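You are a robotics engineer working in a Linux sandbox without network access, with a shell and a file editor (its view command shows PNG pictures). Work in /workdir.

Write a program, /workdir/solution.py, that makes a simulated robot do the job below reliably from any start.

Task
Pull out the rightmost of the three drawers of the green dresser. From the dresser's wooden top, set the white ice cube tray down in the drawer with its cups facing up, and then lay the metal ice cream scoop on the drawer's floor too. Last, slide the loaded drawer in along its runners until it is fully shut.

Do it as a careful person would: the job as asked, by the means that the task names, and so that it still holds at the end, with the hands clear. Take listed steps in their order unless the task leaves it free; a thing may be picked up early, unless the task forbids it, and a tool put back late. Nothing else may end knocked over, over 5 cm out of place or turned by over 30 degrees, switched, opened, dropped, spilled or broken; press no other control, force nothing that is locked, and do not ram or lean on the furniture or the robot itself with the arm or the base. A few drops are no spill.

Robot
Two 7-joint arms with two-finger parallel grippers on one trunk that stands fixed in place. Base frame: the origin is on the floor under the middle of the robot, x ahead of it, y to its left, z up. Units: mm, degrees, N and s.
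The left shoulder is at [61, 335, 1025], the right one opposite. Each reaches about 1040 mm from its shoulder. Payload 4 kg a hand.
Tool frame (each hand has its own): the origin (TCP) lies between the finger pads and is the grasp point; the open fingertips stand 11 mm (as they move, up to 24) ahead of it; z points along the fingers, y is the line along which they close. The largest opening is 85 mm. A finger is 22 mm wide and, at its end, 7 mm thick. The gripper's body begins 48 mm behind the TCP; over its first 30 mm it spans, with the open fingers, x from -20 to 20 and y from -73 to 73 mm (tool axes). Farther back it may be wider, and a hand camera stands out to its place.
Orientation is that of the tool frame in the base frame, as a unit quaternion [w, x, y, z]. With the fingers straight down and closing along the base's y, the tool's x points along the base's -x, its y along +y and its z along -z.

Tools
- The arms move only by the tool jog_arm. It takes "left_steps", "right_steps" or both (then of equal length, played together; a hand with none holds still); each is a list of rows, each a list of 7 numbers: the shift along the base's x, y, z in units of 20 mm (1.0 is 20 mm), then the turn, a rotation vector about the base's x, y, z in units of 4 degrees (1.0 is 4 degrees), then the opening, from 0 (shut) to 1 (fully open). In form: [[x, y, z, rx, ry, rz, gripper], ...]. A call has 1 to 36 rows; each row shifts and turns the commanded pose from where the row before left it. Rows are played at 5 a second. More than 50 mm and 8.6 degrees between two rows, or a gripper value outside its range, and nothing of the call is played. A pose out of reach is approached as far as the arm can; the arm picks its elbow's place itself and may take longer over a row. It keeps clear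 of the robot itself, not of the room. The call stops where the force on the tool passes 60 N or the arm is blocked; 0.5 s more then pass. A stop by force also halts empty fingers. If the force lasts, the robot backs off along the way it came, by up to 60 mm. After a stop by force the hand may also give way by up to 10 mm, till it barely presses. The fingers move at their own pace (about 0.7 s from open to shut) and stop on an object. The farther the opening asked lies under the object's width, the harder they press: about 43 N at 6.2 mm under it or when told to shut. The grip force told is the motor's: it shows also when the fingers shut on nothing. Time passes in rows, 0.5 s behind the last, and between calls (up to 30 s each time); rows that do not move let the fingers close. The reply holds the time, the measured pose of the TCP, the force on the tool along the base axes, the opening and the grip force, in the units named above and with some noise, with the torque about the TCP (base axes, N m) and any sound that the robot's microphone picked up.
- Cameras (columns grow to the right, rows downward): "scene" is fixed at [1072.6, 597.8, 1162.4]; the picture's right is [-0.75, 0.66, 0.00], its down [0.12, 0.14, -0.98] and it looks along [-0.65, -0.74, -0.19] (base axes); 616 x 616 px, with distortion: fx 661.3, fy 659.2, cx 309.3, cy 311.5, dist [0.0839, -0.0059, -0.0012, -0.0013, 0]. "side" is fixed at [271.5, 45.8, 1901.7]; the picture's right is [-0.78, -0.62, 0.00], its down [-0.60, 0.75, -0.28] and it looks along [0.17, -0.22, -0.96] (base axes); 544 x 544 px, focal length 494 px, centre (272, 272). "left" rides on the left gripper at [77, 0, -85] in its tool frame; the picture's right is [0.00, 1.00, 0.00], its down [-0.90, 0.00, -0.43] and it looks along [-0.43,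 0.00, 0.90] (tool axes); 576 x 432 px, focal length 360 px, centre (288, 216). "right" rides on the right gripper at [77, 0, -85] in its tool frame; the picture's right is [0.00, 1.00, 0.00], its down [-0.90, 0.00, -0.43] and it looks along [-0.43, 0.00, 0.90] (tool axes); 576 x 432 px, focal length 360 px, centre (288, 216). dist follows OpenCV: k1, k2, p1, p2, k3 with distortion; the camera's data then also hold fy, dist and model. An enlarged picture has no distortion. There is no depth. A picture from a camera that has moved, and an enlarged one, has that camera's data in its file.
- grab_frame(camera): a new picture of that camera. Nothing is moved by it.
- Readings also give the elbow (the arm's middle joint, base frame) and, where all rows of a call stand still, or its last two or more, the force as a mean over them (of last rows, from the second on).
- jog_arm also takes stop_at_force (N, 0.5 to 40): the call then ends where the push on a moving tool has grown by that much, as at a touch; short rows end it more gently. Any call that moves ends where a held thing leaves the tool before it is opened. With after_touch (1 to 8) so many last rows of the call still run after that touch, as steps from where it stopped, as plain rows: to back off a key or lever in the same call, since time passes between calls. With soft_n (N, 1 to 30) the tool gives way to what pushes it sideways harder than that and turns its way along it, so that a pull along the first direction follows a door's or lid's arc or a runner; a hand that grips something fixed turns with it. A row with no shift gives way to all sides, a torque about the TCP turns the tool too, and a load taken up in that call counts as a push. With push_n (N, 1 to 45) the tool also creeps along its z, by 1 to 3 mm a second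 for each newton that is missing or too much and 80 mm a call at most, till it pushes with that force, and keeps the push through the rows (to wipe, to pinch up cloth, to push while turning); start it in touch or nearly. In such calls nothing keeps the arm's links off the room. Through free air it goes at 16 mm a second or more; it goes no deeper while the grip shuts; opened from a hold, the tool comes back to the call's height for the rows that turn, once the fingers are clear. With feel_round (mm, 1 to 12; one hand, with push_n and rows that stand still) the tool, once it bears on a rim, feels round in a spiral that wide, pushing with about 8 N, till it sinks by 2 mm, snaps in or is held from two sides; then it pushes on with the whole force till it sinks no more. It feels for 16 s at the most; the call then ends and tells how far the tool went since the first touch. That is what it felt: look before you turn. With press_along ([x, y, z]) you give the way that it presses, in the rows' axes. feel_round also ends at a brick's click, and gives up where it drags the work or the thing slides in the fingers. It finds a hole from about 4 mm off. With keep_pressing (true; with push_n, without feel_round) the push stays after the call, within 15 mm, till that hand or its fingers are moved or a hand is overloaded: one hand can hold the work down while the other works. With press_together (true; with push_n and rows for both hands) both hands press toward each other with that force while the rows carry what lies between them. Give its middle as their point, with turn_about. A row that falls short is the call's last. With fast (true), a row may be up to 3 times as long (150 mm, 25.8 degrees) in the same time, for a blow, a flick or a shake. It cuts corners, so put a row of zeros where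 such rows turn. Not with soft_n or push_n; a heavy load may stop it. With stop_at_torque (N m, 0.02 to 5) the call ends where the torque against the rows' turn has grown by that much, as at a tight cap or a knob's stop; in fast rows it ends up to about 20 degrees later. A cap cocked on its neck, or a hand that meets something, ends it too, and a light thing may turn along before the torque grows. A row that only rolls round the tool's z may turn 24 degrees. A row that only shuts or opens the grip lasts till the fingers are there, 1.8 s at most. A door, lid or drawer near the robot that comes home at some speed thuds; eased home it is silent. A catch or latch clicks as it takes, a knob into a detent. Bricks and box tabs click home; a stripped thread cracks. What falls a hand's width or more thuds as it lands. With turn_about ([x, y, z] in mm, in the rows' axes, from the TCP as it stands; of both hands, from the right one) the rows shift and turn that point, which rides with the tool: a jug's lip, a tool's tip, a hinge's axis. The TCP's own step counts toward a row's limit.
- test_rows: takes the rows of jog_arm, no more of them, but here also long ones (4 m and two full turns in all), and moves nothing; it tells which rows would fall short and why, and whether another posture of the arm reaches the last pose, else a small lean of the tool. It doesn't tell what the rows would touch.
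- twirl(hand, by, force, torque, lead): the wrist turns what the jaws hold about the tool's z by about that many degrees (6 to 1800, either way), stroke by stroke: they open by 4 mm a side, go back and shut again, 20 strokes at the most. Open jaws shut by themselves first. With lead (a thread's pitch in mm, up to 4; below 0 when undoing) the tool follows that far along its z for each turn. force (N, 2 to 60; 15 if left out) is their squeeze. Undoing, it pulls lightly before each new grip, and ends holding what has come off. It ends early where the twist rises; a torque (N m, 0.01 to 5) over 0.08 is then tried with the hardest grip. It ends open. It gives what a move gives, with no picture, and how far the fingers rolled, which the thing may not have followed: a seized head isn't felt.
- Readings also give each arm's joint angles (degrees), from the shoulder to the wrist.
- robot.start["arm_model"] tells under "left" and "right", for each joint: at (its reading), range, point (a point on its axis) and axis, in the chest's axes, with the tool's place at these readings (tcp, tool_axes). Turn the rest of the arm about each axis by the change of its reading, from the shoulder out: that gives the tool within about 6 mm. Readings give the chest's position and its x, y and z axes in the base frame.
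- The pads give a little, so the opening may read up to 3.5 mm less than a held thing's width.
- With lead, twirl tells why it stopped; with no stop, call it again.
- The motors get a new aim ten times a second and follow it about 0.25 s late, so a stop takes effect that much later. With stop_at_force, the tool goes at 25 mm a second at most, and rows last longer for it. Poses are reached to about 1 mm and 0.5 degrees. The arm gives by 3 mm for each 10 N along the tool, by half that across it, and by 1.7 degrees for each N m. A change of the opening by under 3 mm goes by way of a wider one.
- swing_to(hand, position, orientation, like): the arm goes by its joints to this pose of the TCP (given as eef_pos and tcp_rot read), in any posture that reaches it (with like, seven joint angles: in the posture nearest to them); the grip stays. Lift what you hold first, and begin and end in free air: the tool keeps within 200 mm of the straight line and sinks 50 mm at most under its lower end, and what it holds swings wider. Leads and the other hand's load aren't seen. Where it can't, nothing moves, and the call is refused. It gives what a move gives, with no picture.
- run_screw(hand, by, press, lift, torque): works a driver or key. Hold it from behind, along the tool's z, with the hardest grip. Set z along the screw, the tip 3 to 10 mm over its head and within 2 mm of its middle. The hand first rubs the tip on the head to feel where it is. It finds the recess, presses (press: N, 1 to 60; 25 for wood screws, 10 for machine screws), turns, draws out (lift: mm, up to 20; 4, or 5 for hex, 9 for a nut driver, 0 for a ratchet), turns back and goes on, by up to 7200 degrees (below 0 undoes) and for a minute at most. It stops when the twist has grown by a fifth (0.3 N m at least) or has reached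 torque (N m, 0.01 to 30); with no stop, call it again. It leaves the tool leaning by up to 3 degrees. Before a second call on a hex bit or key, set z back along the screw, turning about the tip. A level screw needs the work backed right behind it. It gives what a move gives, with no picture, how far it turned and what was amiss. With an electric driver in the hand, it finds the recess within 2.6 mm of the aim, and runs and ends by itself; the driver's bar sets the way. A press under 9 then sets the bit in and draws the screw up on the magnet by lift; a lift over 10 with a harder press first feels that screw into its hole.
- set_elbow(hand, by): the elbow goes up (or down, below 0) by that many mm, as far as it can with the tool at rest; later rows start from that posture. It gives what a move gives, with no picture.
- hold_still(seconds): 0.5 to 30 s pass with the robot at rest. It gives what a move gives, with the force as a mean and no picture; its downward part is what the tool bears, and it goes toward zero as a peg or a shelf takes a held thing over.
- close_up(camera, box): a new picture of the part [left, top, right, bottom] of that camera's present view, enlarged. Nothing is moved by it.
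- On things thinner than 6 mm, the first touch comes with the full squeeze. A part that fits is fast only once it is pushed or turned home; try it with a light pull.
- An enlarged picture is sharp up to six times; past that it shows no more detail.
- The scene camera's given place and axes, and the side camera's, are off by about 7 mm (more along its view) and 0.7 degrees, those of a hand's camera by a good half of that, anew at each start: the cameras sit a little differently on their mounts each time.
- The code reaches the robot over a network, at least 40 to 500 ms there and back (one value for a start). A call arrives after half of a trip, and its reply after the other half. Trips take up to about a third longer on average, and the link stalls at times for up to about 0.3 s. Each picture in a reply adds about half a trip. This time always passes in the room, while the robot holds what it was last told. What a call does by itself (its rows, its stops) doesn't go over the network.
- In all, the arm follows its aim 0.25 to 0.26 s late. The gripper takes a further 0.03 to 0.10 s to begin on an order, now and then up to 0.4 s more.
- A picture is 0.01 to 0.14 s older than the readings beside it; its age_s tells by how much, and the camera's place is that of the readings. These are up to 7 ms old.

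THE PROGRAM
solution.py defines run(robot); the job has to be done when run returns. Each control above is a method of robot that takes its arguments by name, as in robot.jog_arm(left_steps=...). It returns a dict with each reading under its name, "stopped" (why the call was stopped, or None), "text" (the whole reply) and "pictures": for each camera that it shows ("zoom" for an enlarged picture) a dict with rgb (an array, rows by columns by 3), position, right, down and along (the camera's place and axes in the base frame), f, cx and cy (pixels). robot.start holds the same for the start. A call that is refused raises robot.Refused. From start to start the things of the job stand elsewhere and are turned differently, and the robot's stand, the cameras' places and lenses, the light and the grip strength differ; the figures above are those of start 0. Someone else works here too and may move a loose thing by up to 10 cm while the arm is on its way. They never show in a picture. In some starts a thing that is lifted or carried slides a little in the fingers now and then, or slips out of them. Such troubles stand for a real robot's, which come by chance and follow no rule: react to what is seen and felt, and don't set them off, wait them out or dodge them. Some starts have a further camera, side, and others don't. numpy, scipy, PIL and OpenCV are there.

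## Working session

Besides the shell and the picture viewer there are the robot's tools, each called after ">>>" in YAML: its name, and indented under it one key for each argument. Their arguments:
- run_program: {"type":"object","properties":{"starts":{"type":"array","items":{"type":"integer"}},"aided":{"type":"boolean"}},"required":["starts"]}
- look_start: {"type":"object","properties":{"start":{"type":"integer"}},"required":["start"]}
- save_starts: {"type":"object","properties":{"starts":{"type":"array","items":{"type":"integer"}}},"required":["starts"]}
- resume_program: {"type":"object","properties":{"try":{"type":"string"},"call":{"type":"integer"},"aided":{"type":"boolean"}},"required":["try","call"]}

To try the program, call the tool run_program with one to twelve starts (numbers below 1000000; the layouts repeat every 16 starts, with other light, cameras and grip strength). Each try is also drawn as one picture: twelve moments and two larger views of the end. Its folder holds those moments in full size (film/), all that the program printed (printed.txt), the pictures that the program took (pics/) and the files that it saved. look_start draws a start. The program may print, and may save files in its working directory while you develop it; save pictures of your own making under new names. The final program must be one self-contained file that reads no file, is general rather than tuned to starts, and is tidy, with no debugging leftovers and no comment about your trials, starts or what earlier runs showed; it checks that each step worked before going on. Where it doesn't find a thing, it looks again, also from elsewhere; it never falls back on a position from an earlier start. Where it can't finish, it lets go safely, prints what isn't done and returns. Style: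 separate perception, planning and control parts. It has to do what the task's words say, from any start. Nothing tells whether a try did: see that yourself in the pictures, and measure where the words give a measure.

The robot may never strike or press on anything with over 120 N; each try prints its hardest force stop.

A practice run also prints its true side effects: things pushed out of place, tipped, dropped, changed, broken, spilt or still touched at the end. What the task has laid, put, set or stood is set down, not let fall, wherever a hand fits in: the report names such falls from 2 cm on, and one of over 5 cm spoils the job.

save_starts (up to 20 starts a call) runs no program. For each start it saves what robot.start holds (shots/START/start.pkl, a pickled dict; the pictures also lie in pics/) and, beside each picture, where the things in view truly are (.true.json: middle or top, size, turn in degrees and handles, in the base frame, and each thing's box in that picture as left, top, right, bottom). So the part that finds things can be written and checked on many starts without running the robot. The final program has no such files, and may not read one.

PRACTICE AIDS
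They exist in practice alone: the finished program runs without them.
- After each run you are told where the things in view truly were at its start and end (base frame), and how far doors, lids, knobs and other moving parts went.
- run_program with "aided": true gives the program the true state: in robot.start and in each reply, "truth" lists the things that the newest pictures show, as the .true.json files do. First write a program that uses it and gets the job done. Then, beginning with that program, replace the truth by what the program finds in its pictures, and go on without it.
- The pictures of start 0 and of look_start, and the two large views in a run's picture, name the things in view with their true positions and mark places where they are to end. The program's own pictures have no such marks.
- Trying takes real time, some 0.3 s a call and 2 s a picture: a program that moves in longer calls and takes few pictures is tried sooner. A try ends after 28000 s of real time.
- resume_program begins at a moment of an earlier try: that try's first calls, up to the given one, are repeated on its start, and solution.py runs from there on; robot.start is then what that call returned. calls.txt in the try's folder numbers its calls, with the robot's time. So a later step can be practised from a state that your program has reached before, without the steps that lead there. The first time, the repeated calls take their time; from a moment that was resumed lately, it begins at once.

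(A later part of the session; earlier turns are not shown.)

```bash
cd /workdir; wc -l src/* dev/*.py; cat src/a_base.py src/b_model.py
```

```text
   115 src/a_base.py
   102 src/b_model.py
   312 src/c_see.py
   205 src/d_kin.py
   184 src/e_plan.py
   102 src/f_control.py
   267 src/g_job.py
     6 dev/cache.py
    31 dev/geo.py
    32 dev/kin0.py
    24 dev/lib.py
    16 dev/mont.py
    37 dev/p1.py
    10 dev/p2.py
    15 dev/summ.py
    12 dev/t1.py
    17 dev/t10.py
    18 dev/t11.py
    19 dev/t12.py
    17 dev/t13.py
    18 dev/t14.py
    16 dev/t15.py
    24 dev/t16.py
    26 dev/t17.py
    18 dev/t2.py
    11 dev/t3.py
    14 dev/t4.py
    18 dev/t5.py
    20 dev/t6.py
    16 dev/t7.py
    56 dev/t8.py
     9 dev/t9.py
    59 dev/trace.py
    28 dev/x1.py
    20 dev/x2.py
    21 dev/x3.py
    26 dev/x4.py
    27 dev/x5.py
    58 dev/xctl.py
    35 dev/xlib.py
  2061 total
"""Put the ice cube tray and the ice cream scoop away in the dresser's right drawer.

Units are mm, degrees and N. Poses are 4 x 4 matrices. The dresser's frame has its origin on the
floor under the top's front edge, at the right drawer's knob: x runs to the right along the front,
y into the dresser and z up.

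Parts: geometry, models, perception, planning, control, the job.
"""
from collections import namedtuple
from copy import copy
from itertools import product

import cv2
import numpy as np
from scipy.optimize import least_squares
from scipy.spatial.transform import Rotation

# ================================================================================================
# Geometry
# ================================================================================================

X, Y, Z = np.eye(3)


def unit(v):
    return np.asarray(v, float) / np.linalg.norm(v)


def pose(position=(0, 0, 0), rotation=np.eye(3)):
    matrix = np.eye(4)
    matrix[:3, :3], matrix[:3, 3] = rotation, position
    return matrix


def turn(axis, degrees):
    return Rotation.from_rotvec(unit(axis) * degrees, degrees=True).as_matrix()


def level_pose(x, y, z, yaw):
    return pose((x, y, z), turn(Z, yaw))


def level_poses(spots, z):
    """Level poses at one height for rows of x, y, yaw."""
    frames = np.tile(np.eye(4), (len(spots), 1, 1))
    frames[:, :3, :3] = Rotation.from_rotvec(spots[:, 2:] * Z, degrees=True).as_matrix()
    frames[:, :2, 3], frames[:, 2, 3] = spots[:, :2], z
    return frames


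def yaw_of(frame):
    return np.degrees(np.arctan2(frame[1, 0], frame[0, 0]))


def wrapped(angle, period=360):
    return (angle + period / 2) % period - period / 2


def carried(frame, points):
    """Points given in a frame, expressed in that frame's parent."""
    return np.asarray(points, float) @ frame[:3, :3].T + frame[:3, 3]


def carried_by_each(frames, points):
    return points @ frames[:, :3, :3].transpose(0, 2, 1) + frames[:, None, :3, 3]


def inverse(frame):
    return pose(-frame[:3, :3].T @ frame[:3, 3], frame[:3, :3].T)


def shifted(frame, offset):
    return pose(frame[:3, 3] + offset, frame[:3, :3])


def backed(tool, distance):
    """The tool's pose drawn back along its fingers."""
    return shifted(tool, -distance * tool[:3, 2])


def tool_pose(position, pointing, closing):
    z = unit(pointing)
    y = unit(closing - (closing @ z) * z)
    return pose(position, np.column_stack([np.cross(y, z), y, z]))


def difference(a, b):
    """Shift and rotation vector that lead from pose a to pose b."""
    spin = Rotation.from_matrix(b[:3, :3] @ a[:3, :3].T).as_rotvec(degrees=True)
    return b[:3, 3] - a[:3, 3], spin


def apart(a, b):
    """Distance and angle between two poses."""
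    return np.linalg.norm(difference(a, b), axis=1)


def between(a, b, count):
    """Poses in equal steps from a (left out) to b."""
    shift, spin = difference(a, b)
    share = np.arange(1, count + 1)[:, None] / count
    steps = np.tile(np.eye(4), (count, 1, 1))
    steps[:, :3, :3] = Rotation.from_rotvec(share * spin, degrees=True).as_matrix() @ a[:3, :3]
    steps[:, :3, 3] = a[:3, 3] + share * shift
    return steps


def lattice(*axes):
    """All combinations of the values given for each axis, as rows."""
    return np.array(list(product(*axes)), float)


class Trouble(Exception):
    """A step could not be done."""


# ================================================================================================
# Models: sizes of the furniture, the things and the robot
# ================================================================================================

TOP_Z, TOP_UNDER = 920.0, 893.0
KNOB, KNOB_RADII = np.array([0.0, 0.0, 760.0]), np.array([22.5, 12.0, 22.5])
TOP_FRONT, TOP_RIGHT, TOP_BACK = 7.5, 298.5, 410.0
PANEL_HALF, PANEL_FACE, PANEL_BACK, PANEL_LOW, PANEL_HIGH = 224.0, 30.0, 48.0, 660.0, 862.0    # the drawer's front
DRAWER_HALF, DRAWER_FRONT, DRAWER_BACK, DRAWER_FLOOR, DRAWER_RIM = 205.0, 58.0, 368.0, 688.0, 816.0   # its inside
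DRAWER_TRAVEL = 280.0

DRESSER_BOXES = [
    (-1400, TOP_RIGHT, TOP_FRONT, 450, 890, TOP_Z),      # top
    (-1400, 280, PANEL_FACE, 450, PANEL_HIGH - 15, 890),  # body: above, below and beside the drawer
    (-1400, 280, PANEL_FACE, 450, 0, PANEL_LOW),
    (-1400, -DRAWER_HALF, PANEL_FACE, 450, 0, 890),
    (DRAWER_HALF, 280, PANEL_FACE, 450, 0, 890),
    (-1400, -400, -15, 450, 0, 800),                     # the other knobs
    (-1400, 280, -15, 450, 0, 600),
    (-1400, 1500, TOP_BACK, 900, 0, 2500),               # back and wall
    (-1400, 290, 245, 450, 1230, 2500),                  # shelves
    (260, 292, 230, 450, TOP_Z, 2500),                   # side panel
    (-1400, -450, 35, 450, TOP_Z, 940),                  # cutting board
    (-1400, -480, 50, 450, TOP_Z, 1060),                 # what stands on it
    (-500, -365, 265, 450, TOP_Z, 1160),                 # crock of spoons
]
THINGS_BOX = (-1400, TOP_RIGHT, TOP_FRONT, 450, TOP_Z, TOP_Z + 35)     # whatever lies on the top
STAND_BOXES = [
    (-80, 170, -460, 460, 0, 740),                       # bench
    (-75, -15, -30, 30, 740, 1700),                      # mast
    (-80, 100, -90, 90, 1440, 1700),                     # head
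    (10, 110, 280, 380, 740, 1070),                      # feet of the arms
    (10, 110, -380, -280, 740, 1070),
    (-900, -250, -1200, 1200, 0, 2500),                  # the unseen room behind
]


def drawer_boxes(travel):
    face, front = PANEL_FACE - travel, DRAWER_FRONT - travel
    return [(-PANEL_HALF, PANEL_HALF, face, PANEL_BACK - travel, PANEL_LOW, PANEL_HIGH),
            (-DRAWER_HALF, DRAWER_HALF, face, front, PANEL_LOW, DRAWER_RIM),
            (-DRAWER_HALF - 12, -DRAWER_HALF, face, DRAWER_BACK, PANEL_LOW, DRAWER_RIM),
            (DRAWER_HALF, DRAWER_HALF + 12, face, DRAWER_BACK, PANEL_LOW, DRAWER_RIM),
            (-DRAWER_HALF, DRAWER_HALF, DRAWER_BACK - travel, DRAWER_BACK, PANEL_LOW, DRAWER_RIM),
            (-20, 20, face - 42, face, KNOB[2] - 20, KNOB[2] + 20)]


# Balls that cover an arm: (joint, next joint, share of the way, radius), and (x, y, z, radius) on the tool.
LINK_BALLS = [(1, 3, 0.0, 65), (1, 3, 0.25, 55), (1, 3, 0.5, 55), (1, 3, 0.75, 58),
              (3, 5, 0.0, 68), (3, 5, 0.25, 58), (3, 5, 0.5, 50), (3, 5, 0.75, 50), (3, 5, 1.0, 60)]
HAND_BALLS = np.array([(0, 0, -255, 48), (0, 0, -205, 44), (0, 0, -160, 44), (0, 0, -115, 42), (0, 0, -80, 30),
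                       (0, 46, -68, 24), (0, -46, -68, 24), (77, 0, -92, 22), (-45, 0, -103, 22),
                       (57, 26, -152, 24), (57, -26, -152, 24)], float)
FINGER_BALLS = np.array([(0, side * y, z, radius) for side in (-1, 1)
                         for y, z, radius in ((52, -32, 20), (44, 0, 16), (12, 8, 18))], float)
LINKS, NOT_FINGERS = slice(len(LINK_BALLS)), slice(len(LINK_BALLS) + len(HAND_BALLS))
LEAST_GAP, SWING_GAP, ROUTE_GAP, SELF_GAP, LEAST_SLACK = 6.0, 20.0, 45.0, 10.0, 5.0


# The tray's frame lies in the middle of its underside, x along its length. Sizes are length and width.
TRAY_RIM, TRAY_FOOT, TRAY_HEIGHT = np.array([270.0, 105.0]), np.array([244.0, 78.0]), 32.0
CUP_PITCH, CUP_SIZE = np.array([35.1, 44.5]), np.array([28.6, 38.0])

# The scoop's frame lies under its middle, x towards the bowl. Its shape is a chain of balls (x, y, z, radius).
SCOOP_BALLS = np.array([(-84, 0, 13, 11), (-69, 0, 13, 12), (-54, 0, 13, 12.5), (-39, 0, 13, 13), (-24, 0, 13, 12.5),
                        (-9, 0, 13, 11), (6, 0, 13, 9.5), (21, 0, 13, 9), (36, 0, 13, 9), (71, 0, 23, 23.5)], float)

# inner and outer are points on a thing and on the wood close round it; period is the turn after which it looks the same.
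Thing = namedtuple("Thing", "name inner outer balls period search_step grip_widths")
TRAY = Thing("ice cube tray", lattice(np.linspace(-127, 127, 15), np.linspace(-45, 45, 4), [TRAY_HEIGHT]),
             np.vstack([lattice(np.linspace(-130, 130, 15), (-64, 64), [24]),
                        lattice((-146, 146), np.linspace(-45, 45, 8), [24])]),
             np.vstack([lattice(np.linspace(-123, 123, 11), (-40, 0, 40), [20], [15]),
                        lattice(np.linspace(-115, 115, 7), (-32, 32), [8], [8])]), 180, 10, (2, 12))
SCOOP = Thing("ice cream scoop",
              np.vstack([SCOOP_BALLS[:, :3] + side * SCOOP_BALLS[:, 3:] * Y for side in (-0.55, 0, 0.55)]
                        + [SCOOP_BALLS[-1, :3] + offset for offset in lattice((-13, 13), (-11, 0, 11), [0])]),
              np.vstack([SCOOP_BALLS[:, :3] + side * (SCOOP_BALLS[:, 3:] + gap) * Y for side in (-1, 1) for gap in (5, 12)]
                        + [lattice((-102, 103), (-8, 0, 8), [16])]),
              np.vstack([SCOOP_BALLS[:-1], lattice((62, 80), (-9, 9), [13], [14])]), 360, 6, (14, 34))

Surface = namedtuple("Surface", "z low high")           # a level rectangle in the dresser's frame
TOP = Surface(TOP_Z, (-450, TOP_FRONT + 12), (TOP_RIGHT - 8, TOP_BACK))


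def drawer_floor(travel):
    return Surface(DRAWER_FLOOR, (-DRAWER_HALF, DRAWER_FRONT - travel), (DRAWER_HALF, DRAWER_BACK - travel))


# Edges of an open finger that the hand camera sees, in the tool's frame with y counted from the pad.
FINGER_EDGES = [((11, 1.5, -22), (11, 1.5, 2)), ((11, 6.7, -20), (11, 6.7, -4)),
                ((7, 2.5, -25.7), (7, 5.7, -25.7)), ((11, 2.5, -25.7), (11, 5.7, -25.7)),
                ((10, 2, 9.75), (10, 7, 9.75)), ((-5, 0, 11.6), (5, 0, 11.6)),
                ((-10.75, 0, -18), (-10.75, 0, 2)), ((8, 0, -25.7), (-6, 0, -25.7))]
FULL_OPENING, TIP_AHEAD = 85.0, 23.0


def finger_reach(opening):
    """How far the fingertips stand ahead of the TCP."""
    return min(24.0, np.sqrt(57.0 ** 2 - (opening / 2 - 5) ** 2) - 32.0)
```

```bash
cd /workdir; cat src/c_see.py
```

```text
# ================================================================================================
# Perception
# ================================================================================================

REDNESS, WARMTH = np.array([1.0, -1.0, 0.0]), np.array([1.0, 0.0, -1.0])     # mixes of log r, g, b


class View:
    """A picture in log colours, its camera, and which pixels the robot itself hides."""

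    def __init__(self, picture, mount=np.eye(4)):
        axes = np.column_stack([picture["right"], picture["down"], picture["along"]])
        self.camera = pose(picture["position"], Rotation.from_matrix(axes).as_matrix()) @ mount
        self.focal = np.array([picture["f"], picture.get("fy") or picture["f"]])
        self.centre = np.array([picture["cx"], picture["cy"]]) - 0.5
        self.distortion = picture.get("dist")
        self.colours = np.log(np.asarray(picture["rgb"], np.float32)[..., :3] + 10)
        self.hidden = np.zeros(self.colours.shape[:2], np.uint8)

    def pixels(self, points):
        """Where points of the base frame appear; far outside the picture if they are not ahead."""
        local = carried(inverse(self.camera), points)
        flat = local[..., :2] / np.maximum(local[..., 2:], 1e-3)
        if self.distortion is not None:
            k1, k2, p1, p2, k3 = self.distortion
            r = np.minimum((flat ** 2).sum(-1, keepdims=True), 1)
            flat = (flat * (1 + k1 * r + k2 * r ** 2 + k3 * r ** 3 + 2 * (flat @ [p2, p1])[..., None])
                    + r * [p2, p1])
        return np.clip(flat * self.focal + self.centre, -9000, 9000)

    def hide_balls(self, centres, radii):
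        depths = carried(inverse(self.camera), centres)[:, 2]
        for pixel, radius, depth in zip(self.pixels(centres), radii, depths):
            if depth > radius:
                cv2.circle(self.hidden, tuple(pixel.astype(int).tolist()), int(self.focal[0] * radius / depth), 1, -1)

    def hide_fingers(self, tool, opening):
        inner, tip = opening / 2 - 1, finger_reach(opening) + 1
        pad = np.vstack([lattice((-12, 12), (inner, inner + 9), (tip, tip - 38)),
                         lattice((-9, 9), [inner + 17], (tip - 10, tip - 38))])
        linkage = np.vstack([lattice((-14, 16), (inner + 2, inner + 28), [tip - 32]), lattice((-20, 20), (8, 75), [-62])])
        for side, part in product((1, -1), (pad, linkage)):
            outline = cv2.convexHull(self.pixels(carried(tool, part * [1, side, 1])).astype(np.int32))
            cv2.fillConvexPoly(self.hidden, outline, 1)

    def of_surface(self, dresser, surface, boxes):
        """This view with only those pixels whose rays get to the surface (dresser's frame) past all the boxes."""
        columns, rows = np.meshgrid(*[np.arange(size) for size in self.hidden.shape[::-1]])
        flat = (np.stack([columns, rows], -1) - self.centre) / self.focal
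        camera = inverse(dresser) @ self.camera
        eye, rays = camera[:3, 3], np.dstack([flat, np.ones(flat.shape[:2])]) @ camera[:3, :3].T
        rays *= (surface.z - eye[2]) / np.minimum(rays[..., 2:], -1e-6)
        spots = eye[:2] + rays[..., :2]
        kept = (spots > surface.low).all(-1) & (spots < surface.high).all(-1)
        for box in np.asarray(boxes, float):
            a, b = (box[0::2] - eye) / rays[kept], (box[1::2] - eye) / rays[kept]
            kept[kept] = np.minimum(a, b).max(-1).clip(0) >= np.maximum(a, b).min(-1).clip(max=0.99)
        view = copy(self)
        view.hidden = self.hidden | ~kept
        return view

    def colours_at(self, pixels, blur=0.7):
        """Colours at these pixels; NaN where the picture doesn't show the room."""
        image = cv2.GaussianBlur(self.colours, (0, 0), blur)
        image[self.hidden > 0] = np.nan
        flat = np.float32(pixels).reshape(-1, 2)
        rows = np.resize(flat, (len(flat) // 1024 + 1, 1024, 2))
        found = cv2.remap(image, rows, None, cv2.INTER_LINEAR, borderValue=(np.nan,) * 3)
        return found.reshape(-1, 3)[:len(flat)].reshape(*pixels.shape[:-1], 3)

    def edge_normals(self, points, tangents):
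        along = self.pixels(points + 0.5 * tangents) - self.pixels(points)
        return along[..., ::-1] * [1, -1] / np.maximum(np.linalg.norm(along, axis=-1, keepdims=True), 1e-9)

    def edge_strengths(self, pixels, normals, reach, mix=None):
        """How much the colour changes across these edges: in any way, or by how much one mix falls."""
        near, far = self.colours_at(np.stack([pixels - reach * normals, pixels + reach * normals]), 0.3 + reach / 2.5)
        return np.linalg.norm(near - far, axis=-1) if mix is None else (near - far) @ mix


def edge_points(edges, count):
    """Points spread along straight edges, and the edges' directions there."""
    starts, ends = np.moveaxis(np.array(edges, float), 1, 0)
    points = starts[:, None] + ((np.arange(count) + 0.5) / count)[:, None] * (ends - starts)[:, None]
    return points.reshape(-1, 3), np.repeat([unit(d) for d in ends - starts], count, 0)


def placed(points, spots):
    """The points as they lie for each of many level placements (rows of x, y, yaw)."""
    cos, sin = np.cos(np.radians(spots[:, 2:])), np.sin(np.radians(spots[:, 2:]))
    x, y, z = np.transpose(points)
    return np.stack([spots[:, :1] + cos * x - sin * y, spots[:, 1:2] + sin * x + cos * y, z + 0 * cos], -1)


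def best_near(score, centre, spans, count=7):
    """The best of a lattice of values round the centre."""
    candidates = centre + lattice(*[np.linspace(-span, span, count) for span in spans])
    return candidates[np.argmax(score(candidates))]


def nudge(change):
    """The small rigid motion given by three shifts and a rotation vector."""
    return pose(change[:3], Rotation.from_rotvec(change[3:], degrees=True).as_matrix())


def fit_edges(sights, frame, doubt, reaches, mix=None):
    """Move a frame so that the edges fixed in it fall on edges of the pictures.

    sights holds (view, points, tangents); doubt says how far each of the frame's six freedoms may be off;
    reaches are the widths of the search in pixels, round by round. Also gives the share of edge points met.
    """
    change, met = np.zeros(6), 0.0

    def misses(scaled):
        moved = frame @ nudge(scaled * doubt)
        return np.concatenate([((view.pixels(carried(moved, points)) - targets) * normals).sum(1) * weights
                               for view, points, targets, normals, weights in matches] + [0.5 * scaled])

    for reach in reaches:
        moved, matches, offsets = frame @ nudge(change * doubt), [], []
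        for view, points, tangents in sights:
            pixels = view.pixels(carried(moved, points))
            normals = view.edge_normals(carried(moved, points), tangents @ moved[:3, :3].T)
            steps = np.linspace(-reach, reach, 41)
            strengths = view.edge_strengths(pixels + steps[:, None, None] * normals, normals, 1.2, mix)
            seen = np.isfinite(strengths).all(0)
            strengths, pixels, normals = strengths[:, seen], pixels[seen], normals[seen]
            best = (strengths * (1 - 0.3 * (steps[:, None] / reach) ** 2)).argmax(0)
            weights = np.clip(strengths.max(0) / 0.15, 0, 1) * (best % 40 > 0)
            matches.append((view, points[seen], pixels + steps[best, None] * normals, normals, weights))
            offsets.append(np.where(weights > 0.3, np.abs(steps[best]), np.inf))
        offsets = np.concatenate(offsets)
        met = np.sum(offsets < 1.2) / max(len(offsets), 20)
        change = least_squares(misses, change, loss="cauchy", f_scale=reach / 4).x
    return frame @ nudge(change * doubt), met


def calibrate_camera(picture, tool, opening):
    """How a hand camera really sits, told by where it sees its open fingers; None if they aren't made out."""
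    view = View(picture)
    points, tangents = edge_points(FINGER_EDGES, 6)
    points = np.vstack([(points + opening / 2 * Y) * [1, side, 1] for side in (1, -1)])
    tangents = np.vstack([tangents * [1, side, 1] for side in (1, -1)])
    to_camera = inverse(view.camera) @ tool
    points, tangents = carried(to_camera, points), tangents @ to_camera[:3, :3].T
    normals = view.edge_normals(carried(view.camera, points), tangents @ view.camera[:3, :3].T)
    shift = np.zeros(3)
    for spans, count, reach in (((13, 13, 20), 17, 4), ((3, 3, 5), 7, 2)):
        def score(shifts):
            pixels = view.pixels(carried(view.camera, points + shifts[:, None]))
            return np.nan_to_num(view.edge_strengths(pixels, normals, reach)).clip(max=0.8).mean(1)
        shift = best_near(score, shift, spans, count)
    seen, met = fit_edges([(view, points, tangents)], view.camera @ pose(shift), [4, 4, 4, 0.4, 0.4, 0.4], (8, 6, 4, 3))
    return inverse(seen) @ view.camera if met > 0.85 else None


def locate_dresser(views):
    """The dresser's frame, roughly: its red top and knob against the green paint and the floor."""
    along, deep = np.linspace(-400, 260, 16), np.linspace(30, 210, 6)
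    ring = np.radians(np.arange(0, 360, 45))
    red = np.vstack([lattice(along, [25], [TOP_Z]), lattice([TOP_RIGHT - 25], deep, [TOP_Z]), [KNOB] * len(ring)])
    pale = np.vstack([lattice(along, [-20], [TOP_Z - 50]), lattice([TOP_RIGHT + 30], deep, [TOP_Z]),
                      KNOB + 55 * np.column_stack([np.cos(ring), 0 * ring, np.sin(ring)])])
    weights = np.r_[np.ones(len(along)), np.full(len(deep), 1.5), np.full(len(ring), 0.7)]

    def score(spots):
        total = 0
        for view in views:
            colours = view.colours_at(view.pixels(placed(np.vstack([red, pale]), spots)), 3.0) @ REDNESS
            total = total + np.nan_to_num(colours[:, :len(red)] - colours[:, len(red):]).clip(-0.3, 0.45) @ weights
        return total

    spots = lattice(np.arange(250, 900, 20), np.arange(-600, 400, 20), np.arange(-165, -14, 5))
    spot = spots[np.argmax(np.concatenate([score(part) for part in np.array_split(spots, 10)]))]
    spot = best_near(score, spot, (24, 24, 5), 9)
    return level_pose(*spot[:2], 0, spot[2])


def refine_dresser(views, dresser):
    """The dresser's frame from the front and right edges of its top; None unless both are made out."""
    def front(view):
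        z = TOP_UNDER if carried(inverse(dresser), view.camera[:3, 3])[1] < TOP_FRONT else TOP_Z - 4
        return view, *edge_points([((TOP_RIGHT - 15, TOP_FRONT, z), (-400, TOP_FRONT, z))], 70)

    def right(view):
        return view, *edge_points([((TOP_RIGHT, 215, TOP_Z - 4), (TOP_RIGHT, 20, TOP_Z - 4))], 40)

    if not views:
        return None
    fronts, rights = [front(view) for view in views], [right(view) for view in views]
    fitted, _ = fit_edges(fronts + rights, dresser, [30, 30, 0, 0, 0, 4], (32, 16, 6), WARMTH)
    met = [fit_edges(sights, fitted, np.zeros(6), [4], WARMTH)[1] for sights in (fronts, rights)]
    return fitted if min(met) > 0.6 else None


def locate_knob(view, expected):
    """The knob's middle (a frame turned like the dresser's) from its red outline; None if it isn't there."""
    def outline(frame):
        eye = carried(inverse(frame), view.camera[:3, 3]) / KNOB_RADII
        sight, ring = unit(eye), np.radians(np.arange(0, 360, 8))[:, None]
        first = unit(np.cross(sight, Z))
        spokes = np.cos(ring) * first + np.sin(ring) * np.cross(sight, first)
        points = eye / (eye @ eye) + spokes * np.sqrt(1 - 1 / (eye @ eye))
        return points * KNOB_RADII, np.cross(sight, spokes) * KNOB_RADII

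    def score(shifts):
        pixels = view.pixels(carried(expected, shifts[:, None] + points))
        return np.nan_to_num(view.edge_strengths(pixels, normals, 4, REDNESS)).mean(1)

    points, tangents = outline(expected)
    normals = view.edge_normals(carried(expected, points), tangents @ expected[:3, :3].T)
    frame = expected @ pose(best_near(score, np.zeros(3), (30, 30, 6), 21))
    for reaches in ((8, 5), (4, 3)):
        frame, met = fit_edges([(view, *outline(frame))], frame, [10, 10, 2, 0, 0, 0], reaches, REDNESS)
    return frame if met > 0.6 else None


def likeness(view, thing, frames):
    """For each placement: the evidence that the thing lies there, how closely the picture follows its
    pale shape against the wood (up to 1), and the share of the thing that is in view."""
    points = np.vstack([thing.inner, thing.outer])
    warmth = view.colours_at(view.pixels(carried_by_each(frames, points)), 1.0) @ WARMTH
    seen = np.isfinite(warmth)
    counts = seen.sum(1, keepdims=True).clip(1)
    pale, shape = [seen * (values - (seen * values).sum(1, keepdims=True) / counts)
                   for values in (-np.nan_to_num(warmth), np.arange(len(points)) < len(thing.inner))]
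    evidence = (pale * shape).sum(1)
    closeness = evidence / np.sqrt((pale ** 2 + seen * 0.005).sum(1) * (shape ** 2).sum(1) + 1e-9)
    return evidence, closeness, seen[:, :len(thing.inner)].mean(1)


def match(view, thing, frames):
    evidence, closeness, _ = likeness(view, thing, frames)
    return evidence * closeness ** 4


def search_surface(view, thing, dresser, surface):
    """The level pose on the surface at which the picture looks most like the thing; None if it is bare."""
    def score(spots):
        return match(view, thing, dresser @ level_poses(spots, surface.z))

    cells = lattice(*[np.arange(*limits, thing.search_step) for limits in zip(surface.low, surface.high)], [surface.z + 15])
    warmth = view.colours_at(view.pixels(carried(dresser, cells)), 1.5) @ WARMTH
    seen = np.isfinite(warmth)
    pale = cells[seen][warmth[seen] < np.percentile(warmth[seen], 85) - 0.18, :2] if seen.any() else []
    if not len(pale):
        return None
    spots = np.array([(x, y, yaw) for (x, y), yaw in product(pale, range(0, thing.period, 6))])
    scores = np.concatenate([score(part) for part in np.array_split(spots, len(spots) // 5000 + 1)])
    spots = np.array([best_near(score, spot, (12, 6, 4)) for spot in spots[np.argsort(-scores)[:12]]])
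    return dresser @ level_poses(best_near(score, spots[score(spots).argmax()], (6, 6, 2))[None], surface.z)[0]


def tray_edges(eye):
    """The tray's outline, and the near edges of its cups, as seen from eye (tray's frame)."""
    corners = np.array([(-1, -1), (1, -1), (1, 1), (-1, 1), (-1, -1)]) / 2
    outline, cups = [], []
    for a, b in zip(corners, corners[1:]):
        for cup in lattice(range(-3, 4), (-0.5, 0.5)) * CUP_PITCH:
            if (a + b) @ (eye[:2] - cup - (a + b) * CUP_SIZE / 2) > 0:
                cups.append([(*(cup + corner * CUP_SIZE), TRAY_HEIGHT) for corner in (a, b)])
        rim = np.array([(*(corner * TRAY_RIM), TRAY_HEIGHT) for corner in (a, b)])
        foot = np.array([(*(corner * TRAY_FOOT), 0) for corner in (a, b)])
        wall_in_view = np.cross(foot[1] - foot[0], rim[0] - foot[0]) @ (eye - foot[0]) > 0
        outline.append(np.linspace(*(foot if wall_in_view else rim), 11)[[1, -2]])
    return [np.vstack(part) for part in zip(edge_points(outline, 20), edge_points(cups, 4))]


def fit_tray(view, frame, doubt):
    """The tray's pose from its edges, starting from a good guess, and the share of the edges that was met."""
    def score(spots):
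        pixels = view.pixels(carried(frame, placed(points, spots)))
        return np.nan_to_num(view.edge_strengths(pixels, normals, 2 * scale)).clip(max=0.7).mean(1)

    eye = carried(inverse(frame), view.camera[:3, 3])
    scale = view.focal[0] / np.linalg.norm(eye)
    points, tangents = tray_edges(eye)
    normals = view.edge_normals(carried(frame, points), tangents @ frame[:3, :3].T)
    spot = best_near(score, np.zeros(3), (10, 6, 3), 11)
    return fit_edges([(view, points, tangents)], frame @ level_pose(*spot[:2], 0, spot[2]), doubt,
                     np.array([3.5, 2.5, 2.5]) * max(scale, 1))


def settle(view, thing, frame):
    """The level pose near this one that fits the picture best, and how closely it does."""
    if thing is TRAY:
        frame, met = fit_tray(view, frame, np.array([4, 4, 0, 0, 0, 2]))
    else:
        spot, met = np.zeros(3), 1
        for spans in ((12, 12, 6), (4, 3, 1.5)):
            spot = best_near(lambda spots: match(view, thing, frame @ level_poses(spots, 0)), spot, spans)
        frame = frame @ level_poses(spot[None], 0)[0]
    return frame, likeness(view, thing, frame[None])[1][0] * (met > 0.6)


def find_thing(view, thing, dresser, surface, expected=None):
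    """The thing's pose on the surface (dresser's frame), or None unless it is made out for sure.

    Where it is expected, a part of it in view will do.
    """
    frame = search_surface(view, thing, dresser, surface)
    if frame is None:
        return None
    frame, closeness = settle(view, thing, frame)
    if expected is not None:
        near, near_closeness = settle(view, thing, dresser @ expected)
        if near_closeness > max(0.7, closeness - 0.03):
            return inverse(dresser) @ near
    mistakes = np.array([(30, 0, 0), (-30, 0, 0), (0, 0, thing.period / 2)])
    share, rivals = likeness(view, thing, frame[None])[2][0], likeness(view, thing, frame @ level_poses(mistakes, 0))[1]
    return inverse(dresser) @ frame if closeness > max(0.75, rivals.max() + 0.03) and share > 0.55 else None
```

```bash
cd /workdir; cat src/d_kin.py src/e_plan.py
```

```text
# ================================================================================================
# Planning: the arms and the room
# ================================================================================================

class Arm:
    """Kinematics and outline of one arm. All methods work on many postures at once."""

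    def __init__(self, start, hand):
        model = start["arm_model"][hand]
        chest = pose(start["chest position"], np.transpose(start["chest axes"]))
        self.low, self.high = np.transpose(model["range"])
        self.reference = np.array(model["at"])
        self.points = carried(chest, model["point"])
        self.axes = np.array([unit(chest[:3, :3] @ axis) for axis in model["axis"]])
        self.tool = chest @ pose(model["tcp"], Rotation.from_matrix(np.transpose(model["tool_axes"])).as_matrix())
        tools, joints, axes = self.forward(np.zeros((1, 7)))
        self.upright = tools[0, :3, :3]
        self.senses = np.sign(np.sum(axes[0] * [Z, Y, Z, Y, Z, Y, Z], axis=1))
        self.shoulder = np.array([*joints[0, 0, :2], joints[0, 1, 2]])
        self.lengths = np.diff([*joints[0, 1::2, 2], tools[0, 2, 3]])

    def forward(self, angles):
        """Tool poses, and a point on and the direction of each joint's axis."""
        change = np.radians(angles - self.reference)[..., None, None]
        frame = np.tile(np.eye(4), (len(angles), 1, 1))
        joints, axes = [], []
        for k, (point, axis) in enumerate(zip(self.points, self.axes)):
            joints.append(frame[:, :3, :3] @ point + frame[:, :3, 3])
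            axes.append(frame[:, :3, :3] @ axis)
            cross = np.cross(np.eye(3), axis)
            frame[:, :3, :3] = frame[:, :3, :3] @ (np.eye(3) + np.sin(change[:, k]) * cross
                                                   + (1 - np.cos(change[:, k])) * (cross @ cross))
            frame[:, :3, 3] = joints[-1] - frame[:, :3, :3] @ point
        return frame @ self.tool, np.stack(joints, 1), np.stack(axes, 1)

    def follow(self, angles, goals, rounds=3):
        """The nearest postures that reach the goals, as the arm itself goes, and what is missing (mm)."""
        lever = 300.0
        for remaining in range(rounds, -1, -1):
            tools, joints, axes = self.forward(angles)
            spin = np.cross(tools[:, :3, :3], goals[..., :3, :3], axis=-2).sum(-1) / 2
            error = np.hstack([(goals[..., :3, 3] - tools[:, :3, 3]) / lever, spin])
            if not remaining:
                return angles, lever * np.linalg.norm(error, axis=1)
            rates = np.concatenate([np.cross(axes, tools[:, None, :3, 3] - joints) / lever, axes], 2)
            gram = rates.transpose(0, 2, 1) @ rates + 1e-3 * np.eye(6)
            angles = angles + np.degrees(rates @ np.linalg.solve(gram, error[..., None]))[..., 0]

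    def postures(self, goal):
        """Postures that reach the goal: the elbow all round its circle, shoulder and wrist either way."""
        upper, fore, hand = self.lengths
        reach = goal[:3, 3] - hand * goal[:3, 2] - self.shoulder
        cosine = (reach @ reach - upper ** 2 - fore ** 2) / (2 * upper * fore)
        if abs(cosine) >= 1:
            return np.empty((0, 7))
        bend = np.arccos(cosine)
        lead = np.arctan2(fore * np.sin(bend), upper + fore * cosine)
        first = Rotation.from_euler("ZY", [np.arctan2(reach[1], reach[0]), np.arccos(unit(reach)[2]) - lead])
        shoulders = Rotation.from_rotvec(np.radians(np.arange(-115, 120, 15))[:, None] * unit(reach)) * first
        wrists = (shoulders * Rotation.from_rotvec(bend * Y)).inv() * Rotation.from_matrix(goal[:3, :3] @ self.upright.T)
        either = [[e, e * [1, -1, 1] + [180, 0, 180]] for e in (r.as_euler("ZYZ", True) for r in (shoulders, wrists))]
        elbow = np.full((len(shoulders), 1), np.degrees(bend))
        angles = wrapped(np.vstack([np.hstack([s, elbow, w]) for s, w in product(*either)]) * self.senses)
        angles, missing = self.follow(angles, goal)
        return angles[(missing < 1) & (self.slack(angles) > 0)]

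    def slack(self, angles):
        """Degrees left to the nearest joint limit or to a stretched elbow."""
        return np.minimum(np.minimum(angles - self.low, self.high - angles).min(-1), angles[..., 3] - 10)

    def balls(self, angles):
        """Centres and radii of balls that cover the links, the hand and the fingers, in that order."""
        tools, joints, _ = self.forward(angles)
        hand = np.vstack([HAND_BALLS, FINGER_BALLS])
        links = [joints[:, a] + share * (joints[:, b] - joints[:, a]) for a, b, share, _ in LINK_BALLS]
        return (np.hstack([np.stack(links, 1), carried_by_each(tools, hand[:, :3])]),
                np.r_[[ball[3] for ball in LINK_BALLS], hand[:, 3]])

    def reaches(self, goal):
        wrist = goal[:3, 3] - self.lengths[2] * goal[:3, 2]
        return np.linalg.norm(wrist - self.shoulder) < self.lengths[:2].sum()


def box_gaps(centres, radii, boxes):
    """Each ball's distance from the nearest of the boxes (rows of x, x, y, y, z, z limits); far ones are left out."""
    columns = np.ascontiguousarray(centres.reshape(-1, 3).T, np.float32)
    horizon = np.max(radii) + 2 * ROUTE_GAP
    least, most = columns.min(1, initial=np.inf)[:, None] - horizon, columns.max(1, initial=-np.inf)[:, None] + horizon
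    squares = np.full(columns.shape[1], horizon ** 2, np.float32)
    for low, high in np.float32(boxes).reshape(-1, 3, 2, 1).transpose(0, 2, 1, 3):
        if (low < most).all() and (high > least).all():
            squares = np.minimum(squares, ((columns - columns.clip(low, high)) ** 2).sum(0))
    return np.sqrt(squares).reshape(centres.shape[:-1]) - radii


def ball_gaps(centres, radii, others, other_radii):
    """Each ball's distance from the nearest of the other balls."""
    squares = ((centres ** 2).sum(-1)[..., None] + (others ** 2).sum(-1)[..., None, :]
               - 2 * centres @ np.swapaxes(others, -1, -2))
    return (np.sqrt(np.abs(squares)) - other_radii).min(-1) - radii


def crowding(gaps):
    """The cost of coming this close to something."""
    return np.where(gaps > LEAST_GAP, 0.08 * np.maximum(25 - gaps, 0) ** 2, np.inf)


class Room:
    """What one arm has to keep clear of: the dresser, the robot's stand, the other arm and itself."""

    def __init__(self, arm, dresser, travel, other_arm):
        self.arm, self.dresser, self.other_arm = arm, dresser, other_arm
        self.boxes = [*DRESSER_BOXES, THINGS_BOX, *drawer_boxes(travel)]

    def gaps(self, angles):
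        """The gap round each of the arm's balls in each posture."""
        centres, radii = self.arm.balls(angles)
        own, hand = ball_gaps(centres, radii, *self.other_arm), slice(LINKS.stop, None)
        own[:, 2:] = np.minimum(own[:, 2:], box_gaps(centres[:, 2:], radii[2:], STAND_BOXES))
        own[:, hand] = np.minimum(own[:, hand], ball_gaps(centres[:, hand], radii[hand], centres[:, :3], radii[:3]))
        return np.minimum(own - SELF_GAP, box_gaps(carried(inverse(self.dresser), centres), radii, self.boxes))


def joint_distance(a, b):
    return np.linalg.norm((a - b) * [1.5, 1.5, 1.2, 1.2, 0.7, 0.7, 0.5], axis=-1)


def find_route(room, start, goal):
    """Postures that lead from start to goal through free air, or None."""
    def clear(a, b):
        count = int(np.abs(b - a).max() / 4) + 2
        steps = a[:, None] + np.linspace(0, 1, count)[:, None] * (b - a)[:, None]
        gaps = room.gaps(steps.reshape(-1, 7)).min(1).reshape(len(a), count)
        away = np.minimum(joint_distance(steps, start) / 3 + end_gaps[0], joint_distance(steps, goal) / 3 + end_gaps[1])
        return (gaps >= np.minimum(away - 2, ROUTE_GAP)).all(1)

    end_gaps = room.gaps(np.array([start, goal])).min(1)
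    if clear(start[None], goal[None])[0]:
        return [goal]
    random = np.random.default_rng(0)
    for spread in (15, 30, 50):
        vias = start + random.random((300, 1)) * (goal - start) + random.normal(0, spread, (300, 7))
        vias = vias[(room.arm.slack(vias) > 3) & (room.gaps(vias).min(1) > ROUTE_GAP)]
        vias = vias[np.argsort(joint_distance(vias, start) + joint_distance(vias, goal))[:80]]
        if not len(vias):
            continue
        out, back = clear(np.tile(start, (len(vias), 1)), vias), clear(vias, np.tile(goal, (len(vias), 1)))
        if (out & back).any():
            return [vias[out & back][0], goal]
        pairs = np.array(list(product(vias[out][:10], vias[back][:10])))
        if len(pairs):
            linked = pairs[clear(pairs[:, 0], pairs[:, 1])]
            if len(linked):
                return [*linked[0], goal]
    return None


Option = namedtuple("Option", "path cost detail")       # tool poses, how little it is liked, what it is for
Plan = namedtuple("Plan", "hand option route cost")     # the route leads to the path's first pose


def rate_options(room, options, present):
    """(cost, option, first posture) of each way to go along one of the paths, which are of equal length."""
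    arm = room.arm
    options = [option for option in options if all(map(arm.reaches, option.path))]
    found = [arm.postures(option.path[0]) for option in options]
    if not sum(map(len, found)):
        return []
    angles, which = np.vstack(found), np.repeat(np.arange(len(options)), [len(f) for f in found])
    free = room.gaps(angles).min(1) > SWING_GAP
    angles, which = angles[free], which[free]
    first, slack, gap = angles, np.full(len(angles), 20.0), np.full(len(angles), np.inf)
    for leg in range(len(options[0].path)):
        ends = [(option.path[max(leg - 1, 0)], option.path[leg]) for option in options]
        count = int(np.max([apart(a, b) / [40, 10] for a, b in ends])) + 1
        for goals in np.stack([between(a, b, count) for a, b in ends], 1):
            if not len(angles):
                return []
            angles, missing = arm.follow(angles, goals[which], 2)
            gaps = room.gaps(angles)
            slack, gap = np.minimum(slack, arm.slack(angles)), np.minimum(gap, gaps[:, LINKS].min(1) - 5)
            good = (missing < 2) & (slack > LEAST_SLACK) & (gap > LEAST_GAP) & (gaps[:, NOT_FINGERS].min(1) > LEAST_GAP)
            angles, which, first, slack, gap = angles[good], which[good], first[good], slack[good], gap[good]
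    costs = (np.array([option.cost for option in options])[which] + 0.1 * (20 - slack) ** 2 + crowding(gap)
             + 0.06 * joint_distance(first, present))
    return [(cost, options[k], posture) for cost, k, posture in zip(costs, which, first)]


def choose_plan(options, arms, best=None):
    """The cheapest plan among the options, or the best so far.

    arms gives for each hand its posture, the room for the option's path and the room for the way there.
    """
    options = sorted(options, key=lambda option: option.cost)
    for first in range(0, len(options), 30):
        for hand, (present, path_room, route_room) in arms.items():
            batch = [option for option in options[first:first + 30] if best is None or option.cost + 10 < best.cost]
            for cost, option, posture in sorted(rate_options(path_room, batch, present), key=lambda rated: rated[0])[:4]:
                if best is not None and cost >= best.cost:
                    break
                route = find_route(route_room, present, posture)
                if route:
                    best = Plan(hand, option, route, cost)
    return best


# ================================================================================================
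# Planning: looks, grasps and paths (options are given in the base frame)
# ================================================================================================

LIFT, HOVER, KNOB_STANDOFF = 42.0, 110.0, 75.0


def rest_options(hand):
    side = 1 if hand == "left" else -1
    return [Option([tool_pose((x, side * y, z), -Z, turn(Z, yaw) @ Y)], abs(x - 250) / 5, None)
            for x, y, z, yaw in lattice((200, 250), [490], [1200], range(0, 360, 30))]


def look_options(dresser, lens, eye, target):
    """Poses whose camera looks at the target from near the eye, preferably upright."""
    options = []
    for offset, roll in product(lattice((-40, 0, 40), (-40, 0), (-50, 0)), range(-180, 180, 30)):
        along = unit(np.subtract(target, eye) - offset)
        camera = tool_pose(eye + offset, along, turn(along, roll) @ np.cross(along, X))
        options.append(Option([dresser @ camera @ inverse(lens)], np.abs(offset).sum() / 8 + abs(roll) / 2, None))
    return options


def greatest_travel(dresser):
    """How far the drawer can come out short of its stop and of the robot's stand."""
    face = lattice(np.linspace(-PANEL_HALF, PANEL_HALF, 9), [PANEL_FACE], [PANEL_LOW])
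    return next((travel for travel in np.arange(DRAWER_TRAVEL - 10, 0, -2)
                 if box_gaps(carried(dresser, face - travel * Y), 0, STAND_BOXES).min() > 8), 0)


def knob_pose(dresser, travel):
    return dresser @ pose(KNOB - travel * Y)


def knob_options(dresser, start, ends):
    """Ways to take the knob at one travel of the drawer and to leave it at another (the first is preferred)."""
    options = []
    for end, side, pitch, flip in product(ends, (-90, -75, -50, -25, 0, 25, 50, 75), (30, 45, 60), (1, -1)):
        tilt = turn(Y, side) @ turn(X, -pitch)
        grip = tool_pose((0, 0, 0), tilt @ Y, flip * tilt @ X)
        taken, left = knob_pose(dresser, start) @ grip, knob_pose(dresser, end) @ grip
        options.append(Option([backed(taken, KNOB_STANDOFF), taken, left, backed(left, KNOB_STANDOFF)],
                              abs(pitch - 45) / 2 + 2 * abs(end - ends[0]), (grip, end)))
    return options


Grasp = namedtuple("Grasp", "tool approach opening cost")       # tool pose and last way in, in the thing's frame


def tray_grasps():
    """The fingers go into two cups and pinch the wall between them; the hand may lean along that wall."""
    middle = product(lattice(range(-2, 3), [0]), [(Y, 30, 0)], ((0, 22), (8, 19), (15, 14)))
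    cross = product(lattice(np.arange(-2.5, 3), (-0.5, 0.5)), [(X, 20, 12)], ((0, 22), (10, 20), (20, 17), (30, 15)))
    for cups, (closing, opening, cost), (lean, depth) in [*middle, *cross]:
        for ahead, flip in product((1, -1) if lean else [1], (1, -1)):
            along, tilt = ahead * np.cross(Z, closing), np.radians(lean)
            pointing = np.sin(tilt) * along - np.cos(tilt) * Z
            inside = (depth + 11 * np.sin(tilt)) * np.tan(tilt) / 2 * along - depth * Z
            tip = np.r_[cups * CUP_PITCH, TRAY_HEIGHT] + inside
            yield Grasp(tool_pose(tip - TIP_AHEAD * pointing, pointing, flip * closing), unit(inside), opening,
                        cost + 4 * cups[0] ** 2 + 2 * (22 - depth))


def scoop_grasps():
    """The fingers take the handle near the scoop's balance, their tips just over the wood."""
    for lean, roll, flip in product((0, -12, 12, -25, 25, -40, 40), (0, -10, 10, -20, 20), (1, -1)):
        tilt = turn(X, roll) @ turn(Y, lean)
        pointing, opening = -tilt @ Z, 42 if roll else 46
        tip_height = 3 + 9 * abs(tilt[2, 0]) + (opening / 2 + 4) * abs(tilt[2, 1])
        on_axis = np.array([-25, 0, 13]) + (13 - tip_height) / -pointing[2] * pointing
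        yield Grasp(tool_pose(on_axis - TIP_AHEAD * pointing, pointing, flip * tilt @ Y), pointing, opening,
                    lean ** 2 / 60 + roll ** 2 / 10)


GRASPS = {thing.name: sorted(grasps, key=lambda grasp: grasp.cost)
          for thing, grasps in ((TRAY, tray_grasps()), (SCOOP, scoop_grasps()))}
# Where a thing may lie across the drawer (x) and how it may be turned: the tray leaves room for the scoop.
BERTHS = {TRAY.name: ((55, -55), (0, 180)), SCOOP.name: (range(-140, 141, 8), (0, 90, 180, 270))}
Transfer = namedtuple("Transfer", "grasp start frames stowed")  # frames: the thing's poses from lifted to laid down


def handling_cost(grasp, stowed):
    """A poor grasp may do for a short way low over the top, but counts far more on the way into the drawer."""
    return 3 * grasp.cost if stowed else grasp.cost + 45


class Carrier:
    """Plans how one thing gets from where it lies into the drawer. Works in the dresser's frame."""

    def __init__(self, thing, start, travel, obstacles):
        self.thing, self.start, self.travel, self.obstacles = thing, start, travel, obstacles
        self.boxes = DRESSER_BOXES + drawer_boxes(travel)
        self.in_drawer = start[2, 3] < DRAWER_RIM

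    def crowding(self, grasp, frames, leaving=False):
        """The cost of the gaps round the load and round the hand, at each of these poses of the thing.

        On leaving its place, the thing may stay as close to others as it lay.
        """
        fingers = [(0, side * (grasp.opening / 2 + y), z, radius) for side in (-1, 1)
                   for y, z, radius in ((1, 13, 10), (12, -20, 16))]
        hand = np.vstack([fingers, HAND_BALLS])
        radii = np.r_[self.thing.balls[:, 3], hand[:, 3]]
        centres = carried_by_each(frames, np.vstack([self.thing.balls[:, :3], carried(grasp.tool, hand[:, :3])]))
        gaps = box_gaps(centres, radii, self.boxes)
        for obstacle in self.obstacles:
            gaps = np.minimum(gaps, ball_gaps(centres, radii, *obstacle))
        if leaving:
            own = gaps[:, :len(self.thing.balls)]
            own += max(0, 2 * LEAST_GAP - own[0].min())
        return crowding(gaps[:, :-len(HAND_BALLS)].min(1)) + crowding(gaps[:, -len(HAND_BALLS):].min(1))

    def ways_into_drawer(self, grasp):
        """(cost, poses): down through the opening, on at a low level to where there is most room, and down."""
        across, turns = BERTHS[self.thing.name]
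        front = DRAWER_FRONT - self.travel
        for yaw in turns:
            spots = lattice(across, np.arange(front + 30, 0, 6), [yaw])
            costs = (self.crowding(grasp, level_poses(spots, DRAWER_FLOOR))
                     + 0.03 * np.abs(spots[:, 1] - front / 2) + 0.05 * np.abs(spots[:, 0] - across[0]))
            if not np.isfinite(costs.min()):
                continue
            goal = spots[costs.argmin()]
            changes = lattice((0, -30 * np.sign(goal[0])), range(-72, 25, 6), range(-60, 61, 20))
            entering = 0.05 * np.abs(changes[:, :2]).sum(1) + 0.1 * np.abs(changes[:, 2])
            worst = np.zeros(len(changes))
            for z in np.linspace(TOP_Z, DRAWER_FLOOR + LIFT, 12):
                left = np.isfinite(worst)
                if left.any():
                    worst[left] = np.maximum(worst[left], self.crowding(grasp, level_poses(goal + changes[left], z)))
            for sense in (-1, 0, 1):
                chosen = np.where(np.sign(changes[:, 2]) == sense, entering + worst, np.inf)
                if np.isfinite(chosen.min()):
                    entry = level_poses(goal + changes[[chosen.argmin()]], DRAWER_FLOOR + LIFT)[0]
                    laid = level_poses(goal[None], DRAWER_FLOOR)[0]
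                    yield (costs.min() + chosen.min()) / 2, [shifted(entry, (TOP_Z - DRAWER_FLOOR) * Z), entry,
                                                             shifted(laid, LIFT * Z), laid]

    def ways_to_front(self, grasp):
        """(cost, poses): to a free place at the top's front, from where it can be taken afresh."""
        for yaw in range(0, 360, 45):
            spots = lattice(range(-140, 141, 40), (80, 110, 140), [yaw])
            costs = (self.crowding(grasp, level_poses(spots, TOP_Z + 14)) / 2
                     + 0.1 * np.linalg.norm(spots[:, :2] - (20, 80), axis=1))
            if np.isfinite(costs.min()):
                laid = level_poses(spots[[costs.argmin()]], TOP_Z)[0]
                yield costs.min() - 6 + abs(wrapped(yaw, 180)) / 6, [shifted(laid, LIFT * Z)] * 3 + [laid]

    def approach(self, grasp):
        """The tool's poses on its way in: where the swing ends, where it looks, where it grasps."""
        taken = self.start @ grasp.tool
        hover = shifted(backed(taken, HOVER), -Y * np.clip(taken[1, 3] - 150, 0, 40))
        return [backed(hover, 130 * self.in_drawer), hover, taken]

    def options(self, grasp, stowed, dresser):
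        """Options with this grasp that end in the drawer, or else at the top's front."""
        lifted = shifted(self.start, LIFT * Z)
        taking = self.crowding(grasp, lifted[None], True)[0]
        if not np.isfinite(taking):
            return
        for cost, ending in (self.ways_into_drawer if stowed else self.ways_to_front)(grasp):
            if self.in_drawer:
                ending[:2] = lifted, lifted
            drawn = shifted(lifted, (ending[0] - lifted)[:3, 3] * [0.3, 0.6, 0])
            frames = [lifted, drawn, *ending]
            legs = [np.array([a, *between(a, b, int(max(apart(a, b) / [20, 8])) + 1)]) for a, b in zip(frames, frames[1:-1])]
            if all(np.isfinite(self.crowding(grasp, leg, leg is legs[0])).all() for leg in legs):
                path = [dresser @ tool for tool in self.approach(grasp) + [frame @ grasp.tool for frame in frames]]
                cost += handling_cost(grasp, stowed) + taking / 2 + apart(drawn, ending[0])[1] / 20
                yield Option(path, cost, Transfer(grasp, self.start, frames, stowed))

    def plan(self, dresser, arms):
        """Straight into the drawer if a good grasp allows it, or else to the top's front first."""
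        grasps = [grasp for grasp in GRASPS[self.thing.name]
                  if any(room.arm.reaches(dresser @ self.start @ grasp.tool) for _, room, _ in arms.values())]
        kinds = sorted(product(grasps, [True] if self.in_drawer else [True, False]), key=lambda kind: handling_cost(*kind))
        best = None
        for first in range(0, len(kinds), 12):
            if best is None or handling_cost(*kinds[first]) + 20 < best.cost:
                options = [option for kind in kinds[first:first + 12] for option in self.options(*kind, dresser)]
                best = choose_plan(options, arms, best)
        return best
```

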